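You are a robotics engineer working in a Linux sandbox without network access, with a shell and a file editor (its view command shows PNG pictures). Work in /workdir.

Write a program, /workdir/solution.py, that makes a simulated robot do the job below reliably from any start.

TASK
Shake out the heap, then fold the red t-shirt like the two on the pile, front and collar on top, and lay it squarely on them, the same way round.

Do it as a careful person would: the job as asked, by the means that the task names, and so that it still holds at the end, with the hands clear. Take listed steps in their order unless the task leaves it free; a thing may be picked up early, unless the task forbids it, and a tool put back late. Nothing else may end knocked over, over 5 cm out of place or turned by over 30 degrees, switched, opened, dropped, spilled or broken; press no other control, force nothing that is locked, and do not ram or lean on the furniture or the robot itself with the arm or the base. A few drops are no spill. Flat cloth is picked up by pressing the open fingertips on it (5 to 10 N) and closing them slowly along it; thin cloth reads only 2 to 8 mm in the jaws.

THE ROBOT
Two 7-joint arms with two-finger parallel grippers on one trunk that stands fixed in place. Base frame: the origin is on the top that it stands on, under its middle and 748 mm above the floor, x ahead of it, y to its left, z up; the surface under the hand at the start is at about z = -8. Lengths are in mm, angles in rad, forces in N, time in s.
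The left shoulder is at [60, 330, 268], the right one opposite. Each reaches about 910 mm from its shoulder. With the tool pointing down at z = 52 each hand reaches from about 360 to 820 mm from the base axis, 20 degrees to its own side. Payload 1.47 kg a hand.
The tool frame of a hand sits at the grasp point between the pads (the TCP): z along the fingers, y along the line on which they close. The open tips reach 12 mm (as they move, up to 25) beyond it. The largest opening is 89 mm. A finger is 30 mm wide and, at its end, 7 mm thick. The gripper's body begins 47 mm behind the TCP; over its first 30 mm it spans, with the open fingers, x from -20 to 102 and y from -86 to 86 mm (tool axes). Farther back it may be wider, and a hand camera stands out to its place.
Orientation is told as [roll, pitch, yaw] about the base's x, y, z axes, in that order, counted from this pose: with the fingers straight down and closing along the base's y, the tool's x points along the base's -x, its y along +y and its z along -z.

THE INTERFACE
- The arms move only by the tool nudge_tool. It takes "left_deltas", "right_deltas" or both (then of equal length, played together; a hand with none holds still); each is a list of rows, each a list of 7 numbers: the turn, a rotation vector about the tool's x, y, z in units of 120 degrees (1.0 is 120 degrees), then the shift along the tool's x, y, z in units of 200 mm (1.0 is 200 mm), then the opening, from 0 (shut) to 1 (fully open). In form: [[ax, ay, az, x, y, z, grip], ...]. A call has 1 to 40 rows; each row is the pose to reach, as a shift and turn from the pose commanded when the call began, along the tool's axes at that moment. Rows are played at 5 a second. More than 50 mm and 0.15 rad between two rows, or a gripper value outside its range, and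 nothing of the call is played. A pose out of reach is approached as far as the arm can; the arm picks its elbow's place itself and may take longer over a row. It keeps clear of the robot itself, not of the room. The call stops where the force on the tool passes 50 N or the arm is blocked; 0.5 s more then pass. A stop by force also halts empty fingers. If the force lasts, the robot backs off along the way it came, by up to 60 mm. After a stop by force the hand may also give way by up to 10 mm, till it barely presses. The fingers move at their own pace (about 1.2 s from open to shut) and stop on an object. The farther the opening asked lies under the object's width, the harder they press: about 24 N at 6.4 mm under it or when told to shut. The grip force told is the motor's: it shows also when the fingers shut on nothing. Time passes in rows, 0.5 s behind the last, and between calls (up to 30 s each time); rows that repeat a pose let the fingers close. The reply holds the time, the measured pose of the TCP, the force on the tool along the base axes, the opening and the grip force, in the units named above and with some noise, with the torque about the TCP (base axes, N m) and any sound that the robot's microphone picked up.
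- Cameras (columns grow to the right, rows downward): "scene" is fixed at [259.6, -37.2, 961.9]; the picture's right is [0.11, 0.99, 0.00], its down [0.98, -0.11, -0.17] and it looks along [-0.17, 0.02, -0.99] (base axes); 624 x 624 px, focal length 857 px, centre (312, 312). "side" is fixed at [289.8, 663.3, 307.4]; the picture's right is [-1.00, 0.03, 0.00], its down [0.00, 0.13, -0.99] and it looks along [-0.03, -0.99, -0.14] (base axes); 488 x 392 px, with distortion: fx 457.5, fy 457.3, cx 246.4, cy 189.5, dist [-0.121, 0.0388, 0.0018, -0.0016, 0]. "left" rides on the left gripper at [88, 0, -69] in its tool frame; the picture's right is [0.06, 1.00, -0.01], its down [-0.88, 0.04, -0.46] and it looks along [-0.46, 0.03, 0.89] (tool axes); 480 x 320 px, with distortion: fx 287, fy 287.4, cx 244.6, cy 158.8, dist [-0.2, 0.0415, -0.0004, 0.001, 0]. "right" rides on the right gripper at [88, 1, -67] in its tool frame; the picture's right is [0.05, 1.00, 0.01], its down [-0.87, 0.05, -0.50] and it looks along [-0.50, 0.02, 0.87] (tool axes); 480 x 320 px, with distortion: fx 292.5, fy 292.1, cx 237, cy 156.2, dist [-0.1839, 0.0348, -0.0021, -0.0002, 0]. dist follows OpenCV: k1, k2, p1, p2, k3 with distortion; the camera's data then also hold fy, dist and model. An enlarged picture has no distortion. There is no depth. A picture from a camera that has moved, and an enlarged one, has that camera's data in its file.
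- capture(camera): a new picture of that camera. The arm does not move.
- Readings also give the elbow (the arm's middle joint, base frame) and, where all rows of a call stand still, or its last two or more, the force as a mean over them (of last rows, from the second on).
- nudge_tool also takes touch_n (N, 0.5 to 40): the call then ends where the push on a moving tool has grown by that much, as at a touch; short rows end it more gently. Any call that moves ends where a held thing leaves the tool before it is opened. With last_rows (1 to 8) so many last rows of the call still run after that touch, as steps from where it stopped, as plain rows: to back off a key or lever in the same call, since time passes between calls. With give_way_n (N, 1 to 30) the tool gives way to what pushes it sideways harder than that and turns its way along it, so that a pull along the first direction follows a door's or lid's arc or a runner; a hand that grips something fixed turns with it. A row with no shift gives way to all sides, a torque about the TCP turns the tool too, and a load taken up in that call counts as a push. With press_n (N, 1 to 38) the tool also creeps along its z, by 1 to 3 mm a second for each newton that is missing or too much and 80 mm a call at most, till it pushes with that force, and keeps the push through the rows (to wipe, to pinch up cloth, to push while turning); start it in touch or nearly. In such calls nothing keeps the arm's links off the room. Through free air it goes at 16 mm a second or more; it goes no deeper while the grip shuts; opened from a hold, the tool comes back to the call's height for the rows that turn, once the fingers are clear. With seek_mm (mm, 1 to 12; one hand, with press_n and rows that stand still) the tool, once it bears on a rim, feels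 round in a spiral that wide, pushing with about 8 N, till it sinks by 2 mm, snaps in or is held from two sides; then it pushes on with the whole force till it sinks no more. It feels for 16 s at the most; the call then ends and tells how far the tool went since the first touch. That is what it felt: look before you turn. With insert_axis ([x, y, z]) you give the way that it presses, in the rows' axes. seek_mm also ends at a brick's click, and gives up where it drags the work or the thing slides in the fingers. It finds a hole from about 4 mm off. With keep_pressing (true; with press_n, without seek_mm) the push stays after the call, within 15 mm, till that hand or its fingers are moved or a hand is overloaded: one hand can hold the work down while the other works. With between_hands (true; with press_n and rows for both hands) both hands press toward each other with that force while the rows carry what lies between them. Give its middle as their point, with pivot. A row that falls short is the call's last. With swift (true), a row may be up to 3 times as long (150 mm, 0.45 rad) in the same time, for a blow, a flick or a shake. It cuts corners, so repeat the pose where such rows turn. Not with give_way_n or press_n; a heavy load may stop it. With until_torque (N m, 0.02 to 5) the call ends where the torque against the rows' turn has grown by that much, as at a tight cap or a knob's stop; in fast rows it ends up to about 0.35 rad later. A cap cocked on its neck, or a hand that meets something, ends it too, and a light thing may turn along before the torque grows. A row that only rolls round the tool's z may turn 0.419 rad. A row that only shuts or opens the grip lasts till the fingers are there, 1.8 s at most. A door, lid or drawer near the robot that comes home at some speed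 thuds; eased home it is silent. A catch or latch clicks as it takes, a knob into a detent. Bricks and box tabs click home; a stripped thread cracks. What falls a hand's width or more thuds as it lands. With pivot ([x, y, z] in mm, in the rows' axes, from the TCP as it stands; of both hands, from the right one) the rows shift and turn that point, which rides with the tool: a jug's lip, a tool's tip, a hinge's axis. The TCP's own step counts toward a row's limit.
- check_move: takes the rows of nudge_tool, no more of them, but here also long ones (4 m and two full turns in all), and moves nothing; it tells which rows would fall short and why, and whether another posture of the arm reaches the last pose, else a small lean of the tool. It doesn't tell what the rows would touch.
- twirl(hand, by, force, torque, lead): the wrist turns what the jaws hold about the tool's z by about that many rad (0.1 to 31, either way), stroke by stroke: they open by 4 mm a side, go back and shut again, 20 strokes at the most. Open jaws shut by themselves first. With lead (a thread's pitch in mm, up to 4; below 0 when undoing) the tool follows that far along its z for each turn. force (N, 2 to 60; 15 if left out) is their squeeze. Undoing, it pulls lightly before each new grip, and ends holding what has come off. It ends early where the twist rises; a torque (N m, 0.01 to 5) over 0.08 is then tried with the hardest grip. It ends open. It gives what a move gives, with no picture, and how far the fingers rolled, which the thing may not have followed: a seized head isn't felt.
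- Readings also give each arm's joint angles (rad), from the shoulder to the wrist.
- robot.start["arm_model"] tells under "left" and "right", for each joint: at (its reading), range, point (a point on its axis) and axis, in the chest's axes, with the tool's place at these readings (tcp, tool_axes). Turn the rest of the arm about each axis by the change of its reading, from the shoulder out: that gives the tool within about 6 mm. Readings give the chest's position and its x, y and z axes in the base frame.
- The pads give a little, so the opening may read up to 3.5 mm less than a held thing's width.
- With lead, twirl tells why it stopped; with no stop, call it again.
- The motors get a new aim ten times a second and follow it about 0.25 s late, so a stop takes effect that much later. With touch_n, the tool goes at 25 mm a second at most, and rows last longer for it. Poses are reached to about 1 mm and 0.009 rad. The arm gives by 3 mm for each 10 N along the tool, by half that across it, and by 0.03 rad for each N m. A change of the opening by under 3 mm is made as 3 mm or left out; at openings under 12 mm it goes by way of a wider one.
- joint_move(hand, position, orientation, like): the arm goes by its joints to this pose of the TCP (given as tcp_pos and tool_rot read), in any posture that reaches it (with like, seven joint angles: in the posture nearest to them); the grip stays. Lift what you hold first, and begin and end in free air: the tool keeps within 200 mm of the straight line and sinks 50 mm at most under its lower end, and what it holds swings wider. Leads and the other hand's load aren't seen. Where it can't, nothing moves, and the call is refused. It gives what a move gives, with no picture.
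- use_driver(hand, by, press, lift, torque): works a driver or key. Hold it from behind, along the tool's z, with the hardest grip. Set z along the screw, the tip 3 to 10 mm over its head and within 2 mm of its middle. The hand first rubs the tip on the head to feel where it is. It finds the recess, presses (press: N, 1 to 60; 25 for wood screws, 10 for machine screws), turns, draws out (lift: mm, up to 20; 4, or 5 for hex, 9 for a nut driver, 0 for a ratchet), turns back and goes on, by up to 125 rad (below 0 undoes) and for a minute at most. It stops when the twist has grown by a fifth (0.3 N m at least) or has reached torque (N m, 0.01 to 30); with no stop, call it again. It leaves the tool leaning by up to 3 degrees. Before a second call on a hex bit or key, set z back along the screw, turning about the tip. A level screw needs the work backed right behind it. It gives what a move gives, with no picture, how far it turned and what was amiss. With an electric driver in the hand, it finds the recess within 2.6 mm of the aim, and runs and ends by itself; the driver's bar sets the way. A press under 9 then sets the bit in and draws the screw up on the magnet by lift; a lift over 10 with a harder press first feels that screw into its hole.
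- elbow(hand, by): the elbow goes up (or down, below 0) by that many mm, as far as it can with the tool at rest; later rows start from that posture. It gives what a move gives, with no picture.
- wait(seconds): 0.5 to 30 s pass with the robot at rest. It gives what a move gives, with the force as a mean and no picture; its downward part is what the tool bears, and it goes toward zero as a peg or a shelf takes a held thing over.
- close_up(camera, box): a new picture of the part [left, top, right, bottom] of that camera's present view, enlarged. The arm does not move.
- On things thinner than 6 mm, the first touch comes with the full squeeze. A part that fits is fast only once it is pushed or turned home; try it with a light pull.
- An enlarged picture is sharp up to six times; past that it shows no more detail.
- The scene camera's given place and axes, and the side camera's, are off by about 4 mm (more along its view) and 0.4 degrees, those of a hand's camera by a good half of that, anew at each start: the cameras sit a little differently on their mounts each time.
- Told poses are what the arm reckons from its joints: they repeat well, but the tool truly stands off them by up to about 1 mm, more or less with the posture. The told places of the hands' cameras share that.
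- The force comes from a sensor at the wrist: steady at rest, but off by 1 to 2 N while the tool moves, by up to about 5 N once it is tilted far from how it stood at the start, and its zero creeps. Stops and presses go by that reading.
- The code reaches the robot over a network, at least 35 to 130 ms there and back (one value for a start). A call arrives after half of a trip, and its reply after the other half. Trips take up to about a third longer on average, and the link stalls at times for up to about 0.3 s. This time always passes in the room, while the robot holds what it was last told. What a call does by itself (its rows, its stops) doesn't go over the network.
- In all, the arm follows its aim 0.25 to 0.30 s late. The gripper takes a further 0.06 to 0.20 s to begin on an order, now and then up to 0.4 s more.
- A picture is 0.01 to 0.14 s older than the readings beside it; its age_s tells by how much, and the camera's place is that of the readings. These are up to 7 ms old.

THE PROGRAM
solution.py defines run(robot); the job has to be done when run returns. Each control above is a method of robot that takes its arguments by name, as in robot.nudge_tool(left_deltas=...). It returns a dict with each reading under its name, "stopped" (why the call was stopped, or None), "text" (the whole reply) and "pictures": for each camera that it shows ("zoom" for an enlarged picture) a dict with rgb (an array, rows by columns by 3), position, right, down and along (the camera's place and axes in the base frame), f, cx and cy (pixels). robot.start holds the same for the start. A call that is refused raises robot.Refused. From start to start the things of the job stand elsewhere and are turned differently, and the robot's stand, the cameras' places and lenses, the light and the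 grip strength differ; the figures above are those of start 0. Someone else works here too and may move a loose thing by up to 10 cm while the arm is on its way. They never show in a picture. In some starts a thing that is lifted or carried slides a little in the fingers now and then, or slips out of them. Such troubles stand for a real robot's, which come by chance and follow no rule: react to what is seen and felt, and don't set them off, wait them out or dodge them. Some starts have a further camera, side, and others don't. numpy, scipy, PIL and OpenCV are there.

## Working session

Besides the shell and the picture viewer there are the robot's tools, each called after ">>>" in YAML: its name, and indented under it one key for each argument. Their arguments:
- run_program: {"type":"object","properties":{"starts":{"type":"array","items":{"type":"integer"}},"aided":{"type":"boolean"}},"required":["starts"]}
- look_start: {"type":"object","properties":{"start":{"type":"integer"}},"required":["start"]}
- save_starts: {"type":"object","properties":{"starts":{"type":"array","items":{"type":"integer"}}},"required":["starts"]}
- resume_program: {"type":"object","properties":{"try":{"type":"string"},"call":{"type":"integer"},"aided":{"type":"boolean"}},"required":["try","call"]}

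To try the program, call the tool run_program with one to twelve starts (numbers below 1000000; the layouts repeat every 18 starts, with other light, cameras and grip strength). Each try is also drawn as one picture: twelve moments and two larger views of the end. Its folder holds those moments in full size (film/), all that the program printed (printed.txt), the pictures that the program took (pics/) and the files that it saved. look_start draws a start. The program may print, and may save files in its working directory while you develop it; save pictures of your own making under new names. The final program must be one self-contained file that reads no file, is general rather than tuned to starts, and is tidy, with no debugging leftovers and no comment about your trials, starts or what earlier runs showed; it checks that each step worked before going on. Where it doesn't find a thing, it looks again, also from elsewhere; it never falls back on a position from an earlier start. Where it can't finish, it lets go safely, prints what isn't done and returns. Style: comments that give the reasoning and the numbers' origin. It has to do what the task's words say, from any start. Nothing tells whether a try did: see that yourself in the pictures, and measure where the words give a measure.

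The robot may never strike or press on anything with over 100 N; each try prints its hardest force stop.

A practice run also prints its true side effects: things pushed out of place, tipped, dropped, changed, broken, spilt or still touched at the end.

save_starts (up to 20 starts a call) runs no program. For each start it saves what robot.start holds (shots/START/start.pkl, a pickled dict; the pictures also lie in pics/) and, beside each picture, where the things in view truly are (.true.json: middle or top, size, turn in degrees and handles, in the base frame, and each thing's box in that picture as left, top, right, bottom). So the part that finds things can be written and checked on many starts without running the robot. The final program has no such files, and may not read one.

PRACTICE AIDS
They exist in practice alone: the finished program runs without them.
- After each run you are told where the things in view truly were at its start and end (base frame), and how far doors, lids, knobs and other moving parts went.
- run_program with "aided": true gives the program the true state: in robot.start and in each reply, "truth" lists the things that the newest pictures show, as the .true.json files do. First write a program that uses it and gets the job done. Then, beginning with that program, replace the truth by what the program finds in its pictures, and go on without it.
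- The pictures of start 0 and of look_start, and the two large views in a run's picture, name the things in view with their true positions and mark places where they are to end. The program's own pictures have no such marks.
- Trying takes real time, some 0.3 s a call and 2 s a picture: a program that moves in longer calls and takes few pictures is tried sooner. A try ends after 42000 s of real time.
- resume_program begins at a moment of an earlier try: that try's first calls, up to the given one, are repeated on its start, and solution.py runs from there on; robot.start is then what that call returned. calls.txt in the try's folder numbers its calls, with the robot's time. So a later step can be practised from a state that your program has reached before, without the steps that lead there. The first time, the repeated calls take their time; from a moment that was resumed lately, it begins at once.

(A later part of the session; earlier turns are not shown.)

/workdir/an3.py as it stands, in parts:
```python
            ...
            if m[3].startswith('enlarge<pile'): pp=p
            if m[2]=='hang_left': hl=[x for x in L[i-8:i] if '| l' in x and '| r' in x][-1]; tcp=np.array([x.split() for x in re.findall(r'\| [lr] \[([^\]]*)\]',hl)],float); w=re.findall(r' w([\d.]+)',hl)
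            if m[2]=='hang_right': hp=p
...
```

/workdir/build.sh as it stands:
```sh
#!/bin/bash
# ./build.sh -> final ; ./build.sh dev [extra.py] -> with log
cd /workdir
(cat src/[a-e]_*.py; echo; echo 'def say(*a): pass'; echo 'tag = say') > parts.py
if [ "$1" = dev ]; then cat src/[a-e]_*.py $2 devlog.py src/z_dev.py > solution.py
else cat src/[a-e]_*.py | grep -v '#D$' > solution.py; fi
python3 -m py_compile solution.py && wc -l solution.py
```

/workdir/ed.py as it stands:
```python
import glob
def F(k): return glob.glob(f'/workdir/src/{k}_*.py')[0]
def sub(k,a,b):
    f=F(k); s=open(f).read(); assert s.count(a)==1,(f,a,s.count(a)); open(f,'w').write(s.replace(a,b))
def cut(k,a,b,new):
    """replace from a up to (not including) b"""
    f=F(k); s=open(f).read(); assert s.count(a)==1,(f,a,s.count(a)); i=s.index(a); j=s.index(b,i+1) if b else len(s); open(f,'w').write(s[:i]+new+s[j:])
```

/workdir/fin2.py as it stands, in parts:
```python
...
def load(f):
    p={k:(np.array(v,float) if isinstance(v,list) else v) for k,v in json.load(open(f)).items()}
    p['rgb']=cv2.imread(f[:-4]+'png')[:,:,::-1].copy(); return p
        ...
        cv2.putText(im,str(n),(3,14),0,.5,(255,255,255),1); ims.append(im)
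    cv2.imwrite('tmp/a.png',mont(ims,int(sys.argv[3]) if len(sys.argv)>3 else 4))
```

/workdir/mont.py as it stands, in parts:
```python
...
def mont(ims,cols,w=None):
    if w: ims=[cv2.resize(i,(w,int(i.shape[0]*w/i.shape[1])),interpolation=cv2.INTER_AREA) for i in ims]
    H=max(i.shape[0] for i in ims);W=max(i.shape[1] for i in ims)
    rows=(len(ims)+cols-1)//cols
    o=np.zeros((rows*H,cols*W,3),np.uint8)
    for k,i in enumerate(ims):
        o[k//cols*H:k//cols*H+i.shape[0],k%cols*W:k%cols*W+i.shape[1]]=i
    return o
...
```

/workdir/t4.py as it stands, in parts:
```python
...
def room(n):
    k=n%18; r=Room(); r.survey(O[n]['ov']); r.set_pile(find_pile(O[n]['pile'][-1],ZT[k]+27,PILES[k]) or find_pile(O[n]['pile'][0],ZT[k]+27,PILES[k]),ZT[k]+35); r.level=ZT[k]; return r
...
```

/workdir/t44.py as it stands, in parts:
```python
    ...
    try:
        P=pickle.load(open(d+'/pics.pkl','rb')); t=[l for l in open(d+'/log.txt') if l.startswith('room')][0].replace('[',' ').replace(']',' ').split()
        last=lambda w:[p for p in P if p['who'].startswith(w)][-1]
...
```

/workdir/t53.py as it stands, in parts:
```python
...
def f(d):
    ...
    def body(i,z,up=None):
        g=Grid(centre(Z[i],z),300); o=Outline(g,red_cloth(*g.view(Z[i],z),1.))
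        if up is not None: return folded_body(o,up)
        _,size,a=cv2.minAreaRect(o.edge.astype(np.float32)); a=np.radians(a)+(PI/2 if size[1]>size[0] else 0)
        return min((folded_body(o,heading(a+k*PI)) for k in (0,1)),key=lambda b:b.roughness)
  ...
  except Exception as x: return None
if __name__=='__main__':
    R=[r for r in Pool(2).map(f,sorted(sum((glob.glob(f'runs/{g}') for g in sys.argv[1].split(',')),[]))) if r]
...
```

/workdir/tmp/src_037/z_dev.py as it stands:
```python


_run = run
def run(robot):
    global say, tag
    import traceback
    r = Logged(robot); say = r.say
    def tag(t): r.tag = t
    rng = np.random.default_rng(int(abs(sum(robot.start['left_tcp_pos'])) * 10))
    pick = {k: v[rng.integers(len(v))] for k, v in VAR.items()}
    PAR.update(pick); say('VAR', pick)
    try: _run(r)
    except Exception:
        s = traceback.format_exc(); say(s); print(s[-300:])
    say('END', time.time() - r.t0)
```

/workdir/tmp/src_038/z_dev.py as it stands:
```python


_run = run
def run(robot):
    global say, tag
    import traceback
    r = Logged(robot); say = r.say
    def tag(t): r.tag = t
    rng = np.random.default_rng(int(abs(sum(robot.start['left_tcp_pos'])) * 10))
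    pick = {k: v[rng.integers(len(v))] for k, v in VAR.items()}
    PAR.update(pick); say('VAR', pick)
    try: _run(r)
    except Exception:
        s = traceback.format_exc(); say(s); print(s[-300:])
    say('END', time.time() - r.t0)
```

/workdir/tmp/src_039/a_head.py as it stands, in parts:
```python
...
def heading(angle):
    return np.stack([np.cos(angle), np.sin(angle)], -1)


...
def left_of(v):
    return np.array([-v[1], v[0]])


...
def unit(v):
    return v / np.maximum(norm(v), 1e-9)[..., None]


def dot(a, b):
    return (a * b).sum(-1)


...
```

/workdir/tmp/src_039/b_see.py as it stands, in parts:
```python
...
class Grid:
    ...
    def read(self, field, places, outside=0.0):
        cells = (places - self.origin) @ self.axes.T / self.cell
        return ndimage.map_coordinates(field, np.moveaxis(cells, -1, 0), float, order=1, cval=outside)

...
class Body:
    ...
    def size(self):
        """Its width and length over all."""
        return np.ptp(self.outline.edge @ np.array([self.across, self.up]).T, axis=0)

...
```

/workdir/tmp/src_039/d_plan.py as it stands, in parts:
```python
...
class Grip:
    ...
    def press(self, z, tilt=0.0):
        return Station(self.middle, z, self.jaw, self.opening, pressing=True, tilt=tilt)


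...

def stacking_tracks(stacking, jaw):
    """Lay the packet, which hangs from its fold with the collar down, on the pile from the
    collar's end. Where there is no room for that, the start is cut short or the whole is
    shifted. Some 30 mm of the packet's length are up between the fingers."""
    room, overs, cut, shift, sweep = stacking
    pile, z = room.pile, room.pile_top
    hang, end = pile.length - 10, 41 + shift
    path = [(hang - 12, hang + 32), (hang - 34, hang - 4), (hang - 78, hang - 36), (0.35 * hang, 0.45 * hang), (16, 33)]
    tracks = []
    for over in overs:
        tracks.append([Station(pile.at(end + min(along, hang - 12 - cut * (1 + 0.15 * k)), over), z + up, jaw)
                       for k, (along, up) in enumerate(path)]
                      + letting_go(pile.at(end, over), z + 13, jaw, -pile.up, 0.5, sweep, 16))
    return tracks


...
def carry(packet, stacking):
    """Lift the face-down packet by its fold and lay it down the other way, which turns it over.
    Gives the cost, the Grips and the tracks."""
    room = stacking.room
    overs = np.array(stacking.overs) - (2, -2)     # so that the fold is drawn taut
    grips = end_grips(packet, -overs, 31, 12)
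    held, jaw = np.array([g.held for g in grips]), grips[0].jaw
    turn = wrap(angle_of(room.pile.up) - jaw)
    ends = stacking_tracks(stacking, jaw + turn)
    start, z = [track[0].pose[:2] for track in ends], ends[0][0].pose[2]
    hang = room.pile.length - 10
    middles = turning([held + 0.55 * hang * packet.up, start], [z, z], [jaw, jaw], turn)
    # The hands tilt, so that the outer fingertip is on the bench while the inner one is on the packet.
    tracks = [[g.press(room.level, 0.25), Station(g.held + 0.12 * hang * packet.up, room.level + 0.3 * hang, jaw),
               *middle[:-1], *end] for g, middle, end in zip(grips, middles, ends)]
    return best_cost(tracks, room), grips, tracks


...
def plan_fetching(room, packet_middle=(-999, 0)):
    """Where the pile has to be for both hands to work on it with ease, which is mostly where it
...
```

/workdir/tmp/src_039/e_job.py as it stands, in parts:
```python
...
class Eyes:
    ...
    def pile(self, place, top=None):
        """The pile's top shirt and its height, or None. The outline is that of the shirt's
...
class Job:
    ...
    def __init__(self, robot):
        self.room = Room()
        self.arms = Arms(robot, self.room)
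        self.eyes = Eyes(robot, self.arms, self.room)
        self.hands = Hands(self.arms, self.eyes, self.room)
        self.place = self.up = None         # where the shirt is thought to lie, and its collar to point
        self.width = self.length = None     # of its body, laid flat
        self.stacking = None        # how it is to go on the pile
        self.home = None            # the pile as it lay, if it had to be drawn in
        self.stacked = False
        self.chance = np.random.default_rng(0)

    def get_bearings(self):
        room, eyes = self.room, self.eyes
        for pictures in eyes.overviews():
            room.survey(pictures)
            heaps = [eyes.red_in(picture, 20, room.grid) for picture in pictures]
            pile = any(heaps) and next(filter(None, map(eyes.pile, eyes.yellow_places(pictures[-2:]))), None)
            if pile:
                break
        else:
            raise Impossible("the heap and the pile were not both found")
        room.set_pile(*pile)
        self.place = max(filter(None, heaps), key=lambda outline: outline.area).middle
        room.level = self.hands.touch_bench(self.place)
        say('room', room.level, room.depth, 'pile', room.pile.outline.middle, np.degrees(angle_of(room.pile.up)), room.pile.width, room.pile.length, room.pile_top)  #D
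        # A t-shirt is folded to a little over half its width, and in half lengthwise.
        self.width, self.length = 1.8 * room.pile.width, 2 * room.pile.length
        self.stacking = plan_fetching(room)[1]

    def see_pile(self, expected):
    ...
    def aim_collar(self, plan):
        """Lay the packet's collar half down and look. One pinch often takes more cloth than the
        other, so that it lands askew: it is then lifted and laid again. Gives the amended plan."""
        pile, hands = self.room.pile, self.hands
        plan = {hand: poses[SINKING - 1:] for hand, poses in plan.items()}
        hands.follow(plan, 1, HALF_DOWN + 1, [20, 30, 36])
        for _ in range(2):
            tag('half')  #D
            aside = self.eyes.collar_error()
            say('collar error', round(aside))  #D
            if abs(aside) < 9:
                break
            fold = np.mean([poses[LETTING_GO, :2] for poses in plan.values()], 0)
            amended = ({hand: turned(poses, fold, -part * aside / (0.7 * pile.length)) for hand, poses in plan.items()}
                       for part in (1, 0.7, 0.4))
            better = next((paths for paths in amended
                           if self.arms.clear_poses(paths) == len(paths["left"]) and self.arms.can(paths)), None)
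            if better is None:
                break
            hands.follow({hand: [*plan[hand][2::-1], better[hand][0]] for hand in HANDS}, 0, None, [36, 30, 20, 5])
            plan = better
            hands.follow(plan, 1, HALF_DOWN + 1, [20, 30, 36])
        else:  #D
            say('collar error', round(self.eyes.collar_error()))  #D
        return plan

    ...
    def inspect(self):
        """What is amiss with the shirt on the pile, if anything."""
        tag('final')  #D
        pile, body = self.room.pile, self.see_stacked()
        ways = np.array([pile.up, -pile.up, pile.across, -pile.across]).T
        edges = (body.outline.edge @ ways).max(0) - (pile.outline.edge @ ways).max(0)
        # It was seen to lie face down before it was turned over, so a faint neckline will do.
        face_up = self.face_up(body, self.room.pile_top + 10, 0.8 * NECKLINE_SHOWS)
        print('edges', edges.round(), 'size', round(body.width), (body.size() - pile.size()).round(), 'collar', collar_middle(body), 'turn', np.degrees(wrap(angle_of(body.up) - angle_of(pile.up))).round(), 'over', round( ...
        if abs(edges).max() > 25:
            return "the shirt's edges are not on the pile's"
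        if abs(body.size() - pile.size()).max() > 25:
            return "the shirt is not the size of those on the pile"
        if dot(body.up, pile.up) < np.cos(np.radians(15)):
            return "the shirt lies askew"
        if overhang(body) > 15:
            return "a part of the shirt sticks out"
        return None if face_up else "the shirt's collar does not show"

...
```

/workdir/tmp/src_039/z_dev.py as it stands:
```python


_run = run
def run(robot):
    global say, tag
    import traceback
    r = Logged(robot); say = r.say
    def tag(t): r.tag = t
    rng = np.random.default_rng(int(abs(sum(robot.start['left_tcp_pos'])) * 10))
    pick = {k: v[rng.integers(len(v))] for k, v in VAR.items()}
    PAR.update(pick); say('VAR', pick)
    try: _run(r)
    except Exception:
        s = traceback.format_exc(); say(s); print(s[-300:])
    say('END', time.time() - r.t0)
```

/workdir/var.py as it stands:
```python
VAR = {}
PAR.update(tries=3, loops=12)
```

```bash
cd /workdir && export OMP_NUM_THREADS=1 && cat > t54.py <<'E'
from t53 import *; import re,ast
def g(d):
    r=f(d)
    if not r or not os.path.exists(d+'/log.txt'): return None
    L=open(d+'/log.txt').read().split('\n'); i=max(k for k,l in enumerate(L) if l.startswith('carry'))
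    pl=[ast.literal_eval(l[l.index('{'):]) for l in L[i:] if l.startswith('plan')][-1]
    hp=[ast.literal_eval(l[l.index('{'):]) for l in L[:i] if l.startswith('plan')][-1]
    t=[l for l in L if l.startswith('room')][0].replace('[',' ').replace(']',' ').split(); up=heading(np.radians(float(t[6])))
    r['lean']=[round(10*dot(np.array(p[1][4:6]),-up)) for p in pl.values()]
    r['side']=[round(10*abs(dot(np.array(p[1][4:6]),left_of(up)))) for p in pl.values()]
    r['hlean']=[round(10*dot(np.array(p[1][4:6]),unit(np.array(p[1][:2])-p[0][:2]))) for p in hp.values()]
    W=[[round(float(x)) for x in re.findall(r' w([\d.]+) ',l)] for l in L[i:] if 'follow<' in l]; r['w0'],r['w1']=W[0],W[-1]
    st=[l for l in L if l.startswith('stacking')][-1]; r['st']=st[st.rindex('),')+2:-1].replace(' ','')
    r['relay']=sum(l.startswith('collar error') for l in L[i:]); r['roll']=r['flen']-(r['strip']-12-r['pk'])
    return r
if __name__=='__main__':
    R=[r for r in Pool(2).map(g,sorted(sum((glob.glob(f'runs/{x}') for x in sys.argv[1].split(',')),[]))) if r]; pickle.dump(R,open('tmp/t54.pkl','wb'))
    K='n L roll flen pk e0 turn lean hlean w0 w1 st relay'.split(); print(*K)
    for r in sorted(R,key=lambda r:r['roll']): print(*[str(r[k]).replace(' ','') if isinstance(r[k],list) else r[k] for k in K])
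E
timeout 550 python3 t54.py '031_*,033_*,037_*,038_*'
```

```text
n L roll flen pk e0 turn lean hlean w0 w1 st relay
638 8 6 212 222 [ 3 -4] -70 [3,5] [5,-5] [6,7] [6,6] 0,0,40 1
633 3 8 210 222 [ 5 -4] 16 [-3,2] [0,-3] [8,7] [8,6] 0,0,40 1
647 17 8 220 214 [5 2] -77 [3,-3] [-3,-2] [8,7] [7,6] 0,0,40 1
569 11 10 214 224 [-5  3] -41 [-3,0] [-2,0] [7,6] [7,6] 0,0,40 1
613 1 10 216 214 [ 6 -1] 3 [2,5] [3,3] [7,7] [7,7] 0,0,40 1
666 0 10 218 220 [8 3] 46 [-5,5] [-3,-2] [7,7] [7,7] 0,0,40 1
671 5 10 214 218 [-4 -2] -21 [3,0] [0,-2] [8,7] [8,7] 0,0,40 1
673 7 10 218 216 [0 5] -24 [-3,0] [2,-3] [7,7] [7,7] 0,0,20 1
612 0 12 226 214 [-5 15] 25 [-5,5] [2,0] [7,7] [7,6] 0,0,40 2
629 17 12 212 224 [-2 18] -79 [2,0] [-2,-3] [7,7] [7,7] 0,0,40 3
646 16 12 212 228 [ 3 -8] 16 [0,2] [-2,-5] [7,7] [7,7] 0,0,40 1
619 7 14 214 228 [-15  14] 16 [-3,0] [0,-3] [8,7] [8,7] 0,0,30 1
634 4 14 220 218 [12 -3] -1 [0,2] [3,-7] [7,7] [7,7] 0,0,40 1
626 14 16 212 230 [-10  11] 8 [-3,2] [2,0] [7,8] [7,8] 0,0,40 1
643 13 16 220 224 [5 7] 14 [5,0] [-5,2] [8,7] [7,6] 0,0,40 1
679 13 16 214 222 [4 0] 17 [5,-1] [-5,-3] [7,7] [7,6] 0,0,40 1
680 14 16 218 218 [-7 19] 9 [-3,2] [2,0] [7,6] [7,6] 0,0,40 1
620 8 18 226 218 [-6 17] -75 [2,2] [5,-5] [7,9] [7,7] 0,0,40 2
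640 10 18 216 216 [6 1] 46 [-2,0] [3,-7] [6,8] [6,7] 0,0,40 2
667 1 18 218 222 [1 2] 6 [3,5] [3,2] [7,7] [7,7] 0,0,40 1
681 15 18 222 224 [-5 16] -28 [0,0] [0,-3] [7,7] [6,7] 0,0,40 1
528 6 20 222 226 [ 6 10] -148 [3,0] [-2,0] [7,7] [6,6] 0,0,40 2
533 11 20 222 224 [-10  10] -90 [-5,-1] [-5,3] [7,6] [7,6] 0,0,40 2
535 13 20 218 232 [13 -9] -24 [3,0] [-2,-3] [7,6] [7,5] 0,0,40 2
624 12 20 216 232 [ 3 -4] 28 [-2,5] [-2,0] [7,7] [7,6] 0,0,40 1
632 2 20 224 218 [ 4 10] 19 [2,0] [0,-3] [8,7] [7,6] 0,0,40 1
636 6 20 228 218 [10 -1] -145 [2,-3] [-2,2] [5,8] [4,6] 0,0,30 1
658 10 20 228 222 [ 2 16] -87 [-5,0] [-3,0] [7,7] [6,6] 0,0,40 1
510 6 22 220 224 [6 9] -139 [3,0] [-2,-3] [6,7] [6,6] 0,0,30 2
513 9 22 230 214 [ 8 12] -38 [3,-5] [0,5] [8,8] [8,8] 0,0,20 2
531 9 22 230 220 [8 8] -7 [3,-5] [3,0] [7,8] [7,8] 0,0,20 1
614 2 22 220 218 [-5 16] 21 [2,0] [0,-3] [8,8] [7,7] 0,0,40 1
627 15 22 222 226 [9 4] -30 [0,0] [3,-3] [7,8] [7,7] 0,0,40 1
695 11 22 218 228 [ 2 -3] -90 [-5,0] [-5,2] [6,7] [5,7] 0,0,40 2
678 12 24 218 226 [ 1 -3] 25 [-3,5] [-2,0] [8,7] [7,7] 0,0,40 1
586 10 26 232 218 [ 5 16] -88 [-5,0] [-2,2] [7,6] [7,6] 0,0,40 2
675 9 26 234 220 [ 1 17] -46 [2,-5] [0,5] [7,7] [7,7] 0,0,20 2
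676 10 26 232 220 [12  8] -91 [-5,0] [-2,3] [7,6] [6,6] 0,0,40 2
616 4 28 230 222 [-2 13] 14 [0,0] [0,-3] [8,7] [8,7] 0,0,40 1
617 5 28 220 234 [-1  0] -14 [2,0] [-3,-2] [7,6] [7,6] 0,0,40 2
550 10 30 228 228 [ 7 11] -80 [-5,0] [-3,3] [8,5] [7,4] 0,0,40 2
551 11 30 220 232 [-4 18] -79 [-5,0] [-2,2] [8,8] [8,7] 0,0,40 2
568 10 32 228 224 [12  1] -83 [-5,0] [-3,3] [6,5] [5,4] 0,0,40 2
639 9 34 236 218 [-8 18] -96 [2,-5] [3,-2] [8,7] [7,7] 0,0,20 1
677 11 34 234 224 [ 0 12] -93 [-5,0] [-5,3] [7,7] [6,6] 0,0,40 2
```

```bash
cd /workdir && export OMP_NUM_THREADS=1 && cat > t55.py <<'E'
from fin2 import *
ims=[]
for n in sys.argv[1:]:
    d=glob.glob(f'runs/0*_start{n}')[-1]; F=sorted(glob.glob(d+'/pics/*.png')); z=['zoom' in f for f in F]
    # longest run of non-zoom pictures near the end = pinch, hang, half
    i=max(k for k in range(len(F)-6) if z[k] and not any(z[k+1:k+7]))
    for f in F[i:i+5]:
        im=cv2.resize(cv2.imread(f),(300,200),interpolation=cv2.INTER_AREA); cv2.putText(im,n,(3,14),0,.5,(255,255,255),1); ims.append(im)
cv2.imwrite('tmp/a.png',mont(ims,5))
E
python3 t55.py 713 711 709 706 633
```

```text
(no output)
```

View /workdir/tmp/a.png

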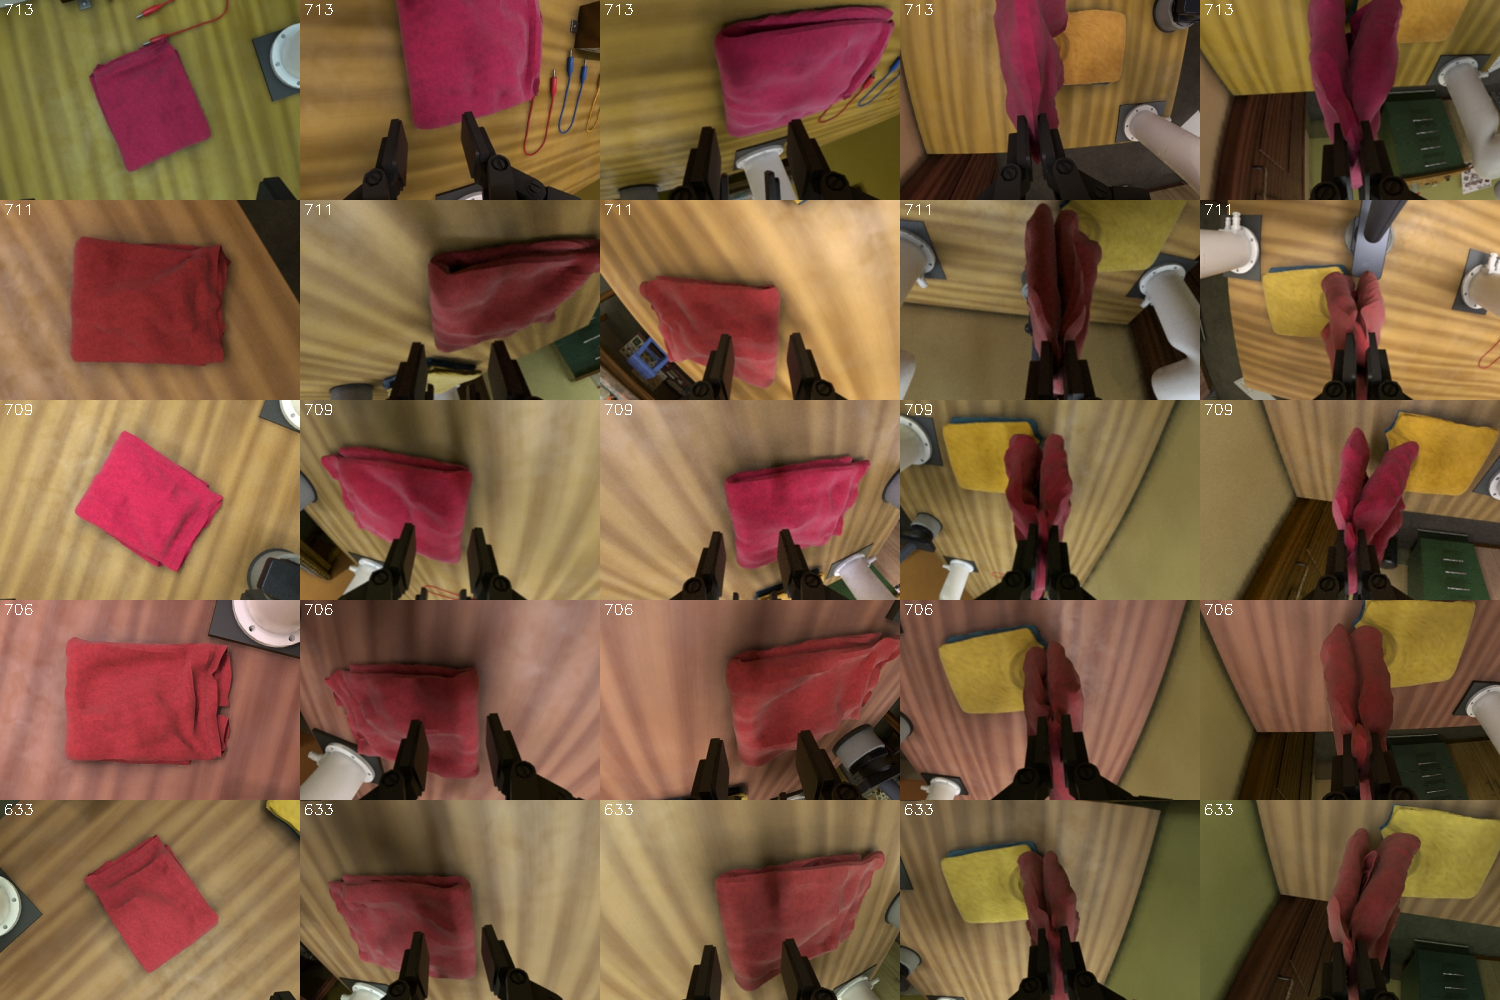

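```bash
cd /workdir && export OMP_NUM_THREADS=1 && cat > t56.py <<'E'
import pickle,glob,ast,re,numpy as np
from parts import *
R=pickle.load(open('tmp/t54.pkl','rb')); X=[]
for r in R:
    d=glob.glob(f"runs/0[34]*_start{r['n']}")[0]; L=open(d+'/log.txt').read().split('\n'); i=max(k for k,l in enumerate(L) if l.startswith('carry'))
    pl=[ast.literal_eval(l[l.index('{'):]) for l in L[i:] if l.startswith('plan')][-1]
    s=[abs(dot(np.array(p[0][4:6]),heading(p[0][3]))) for p in pl.values()]
    t=[l for l in L if l.startswith('room')][0].replace('[',' ').replace(']',' ').split()
    X.append([r['flen']-float(t[8]),r['roll'],np.mean(s),max(s),abs(np.radians(r['turn'])),r['relay']>1,np.mean(r['lean']),np.mean(r['hlean']),r['pk']-(r['strip']-float(t[8])),np.mean(r['w1']),np.mean(r['side']),(r['e0'][0]-r['e0'][1])/2])
X=np.array(X,float); np.set_printoptions(precision=2,suppress=True,linewidth=200)
print('excess roll sidelean max turn relay lean hlean pk w1 endside shift'); C=np.corrcoef(X.T); print(C[0]); print(C[1]); print(C[-1]); print(X.mean(0)); print(X.std(0))
for v in np.unique(X[:,3].round(1)): m=X[:,3].round(1)==v; print(v,m.sum(),X[m,0].mean().round(1),X[m,0].std().round(1))
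E
python3 t56.py; grep -h "^VAR" runs/018_*/log.txt | sort | uniq -c; grep -n "VAR *=" runs/018_start72/solution.py | cut -c1-600; grep -A12 '^carry' runs/038_start677/log.txt | grep -v route | cut -c1-20 | head -1;  grep -E 'pinch<stack' runs/038_start677/log.txt runs/038_start671/log.txt | grep F | cut -c28-240
```

```text
      1 VAR 0 {'carry_in': 24, 'pat': 1}
      1 VAR 1 {'carry_in': 30, 'redo': 1}
      1 VAR 10 {'carry_in': 30, 'taut': 4, 'pat': 1}
      1 VAR 11 {'carry_in': 30, 'taut': 4, 'pat': 1}
      1 VAR 12 {'carry_in': 24, 'redo': 1}
      1 VAR 14 {'carry_in': 30, 'redo': 1}
      1 VAR 2 {'carry_in': 24, 'pat': 1}
      1 VAR 3 {'carry_in': 24, 'redo': 1}
      1 VAR 4 {'carry_in': 30, 'redo': 1}
      1 VAR 6 {'carry_in': 24, 'pat': 1}
      1 VAR 7 {'carry_in': 30, 'taut': 4, 'pat': 1}
      1 VAR 8 {'carry_in': 24, 'redo': 1}
1639:VAR = {}
carry 52.78975526400
2321s t=309.1] approach<pinch<stack<persist<work  | l [ 415 -254  104] F[-0.6, -0.1, 0.8] w43.2 el[172 144 472] j7 1.4 | r [ 542 -241  102] F[-0.6, 0.2, 0.2] w42.9 el[ 237 -285  503] j7 0.3
2330s t=310.2] pinch<stack<persist<work  | l [ 415 -255   46] F[-0.3, -0.2, 1.0] w43.2 el[180 125 448] j7 1.4 | r [ 542 -242   46] F[-0.2, 0.4, 0.1] w42.9 el[ 257 -280  485] j7 0.3
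2358s t=311.3] pinch<stack<persist<work  | l [ 415 -254   32] F[-0.4, -0.2, 0.6] w43.2 el[182 121 441] j7 1.4 | r [ 542 -242   31] F[-0.7, 0.2, 0.1] w42.9 el[ 262 -279  480] j7 0.3
2460s t=314.2] pinch<stack<persist<work  | l [ 419 -275   27] F[0.0, 1.5, 7.2] w8.0 el[184 109 425] j7 1.4 | r [ 543 -261   25] F[-1.7, 1.9, 6.6] w7.0 el[ 264 -285  480] j7 0.3
1779s t=269.1] approach<pinch<stack<persist<work  | l [346  57 107] F[0.0, 0.1, 0.6] w44.5 el[110 297 560] j7 1.7 | r [324 -73 107] F[0.3, 0.0, 0.1] w44.1 el[  70 -319  565] j7 -1.3
1790s t=270.4] pinch<stack<persist<work  | l [346  57  50] F[0.1, 0.0, 0.6] w44.5 el[144 273 548] j7 1.6 | r [324 -73  50] F[0.2, 0.4, 0.2] w44.1 el[ 113 -293  559] j7 -1.4
1815s t=271.5] pinch<stack<persist<work  | l [346  57  36] F[0.1, 0.2, 0.5] w44.5 el[153 268 544] j7 1.5 | r [324 -73  36] F[0.1, 0.4, 0.3] w44.1 el[ 124 -285  555] j7 -1.5
1904s t=273.8] pinch<stack<persist<work  | l [328  57  32] F[0.7, -1.2, 8.1] w8.7 el[145 270 547] j7 1.5 | r [308 -68  32] F[1.8, 0.7, 6.8] w7.6 el[ 119 -285  556] j7 -1.5Traceback (most recent call last):
  File "/workdir/t56.py", line 5, in <module>
    d=glob.glob(f"runs/0[34]*_start{r['n']}")[0]; L=open(d+'/log.txt').read().split('\n'); i=max(k for k,l in enumerate(L) if l.startswith('carry'))
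                                                                                             ~~~^^^^^^^^^^^^^^^^^^^^^^^^^^^^^^^^^^^^^^^^^^^^^^^^^^^^
ValueError: max() iterable argument is empty
```

```bash
cd /workdir && export OMP_NUM_THREADS=1 && sed -i 's#runs/0\[34\]\*_start#runs/0[34][01378]_start#' t56.py && python3 t56.py; grep -n "press(room.level, \|tilt" runs/018_start72/solution.py | cut -c1-200
```

```text
excess roll sidelean max turn relay lean hlean pk w1 endside shift
[ 1.    0.75  0.32  0.22  0.41  0.35 -0.47  0.41 -0.28 -0.2   0.34 -0.23]
[ 0.75  1.    0.38  0.15  0.35  0.46 -0.47  0.18  0.42 -0.24  0.25 -0.19]
[-0.23 -0.19  0.07  0.19 -0.06 -0.09  0.3  -0.22  0.04 -0.34 -0.44  1.  ]
[ 2.79 19.16  0.24  0.3   0.86  0.4  -0.07 -0.7   4.37  6.63  3.59 -2.47]
[6.75 7.16 0.08 0.09 0.69 0.49 1.83 1.58 4.92 0.67 0.83 6.34]
0.1 3 1.5 6.5
0.2 6 -0.8 4.2
0.3 27 3.1 6.9
0.4 3 10.2 2.6
0.5 6 2.0 6.8
20:PAR = dict(hem_in=25, carry_in=30, taut=2, loops=9, bite=31, tilt=0.25, roll=4, redo=0, pat=0, tries=2)
582:    def __init__(self, xy, z, jaw, opening=0.0, lean=None, pressing=False, tilt=0.0):
584:        leans = PRESSING_LEANS + (0, tilt) if pressing else FREE_LEANS
859:    def press(self, z, tilt=0.0):
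860:        return Station(self.middle, z, self.jaw, self.opening, pressing=True, tilt=tilt)
1040:    tracks = [[g.press(room.level + 5 - 20 * PAR['tilt'], PAR['tilt']), Station(g.held + 0.12 * hang * packet.up, room.level + 0.3 * hang, jaw),
```

```bash
cd /workdir && export OMP_NUM_THREADS=1 && cat > p.py <<'E'
from ed import *
sub('d','g.press(room.level, 0.25)','g.press(room.level, 0.42)')
sub('e','''        self.stacking = None        # how it is to go on the pile
''','''        self.size = None                    # of the shirts on the pile, before anything touched them
        self.stacking = None                # how it is to go on the pile
''')
sub('e','''        self.home = None            # the pile''','''        self.home = None                    # the pile''')
sub('e','''        self.stacking = plan_fetching(room)[1]
''','''        self.size, self.stacking = room.pile.size(), plan_fetching(room)[1]
''')
sub('e','if abs(body.size() - pile.size()).max() > 25','if abs(body.size() - self.size).max() > 25')
sub('e','(body.size() - pile.size()).round()','(body.size() - self.size).round()')
E
PYTHONPATH=. python3 p.py && ./build.sh dev var.py
```

```text
2313 solution.py
```

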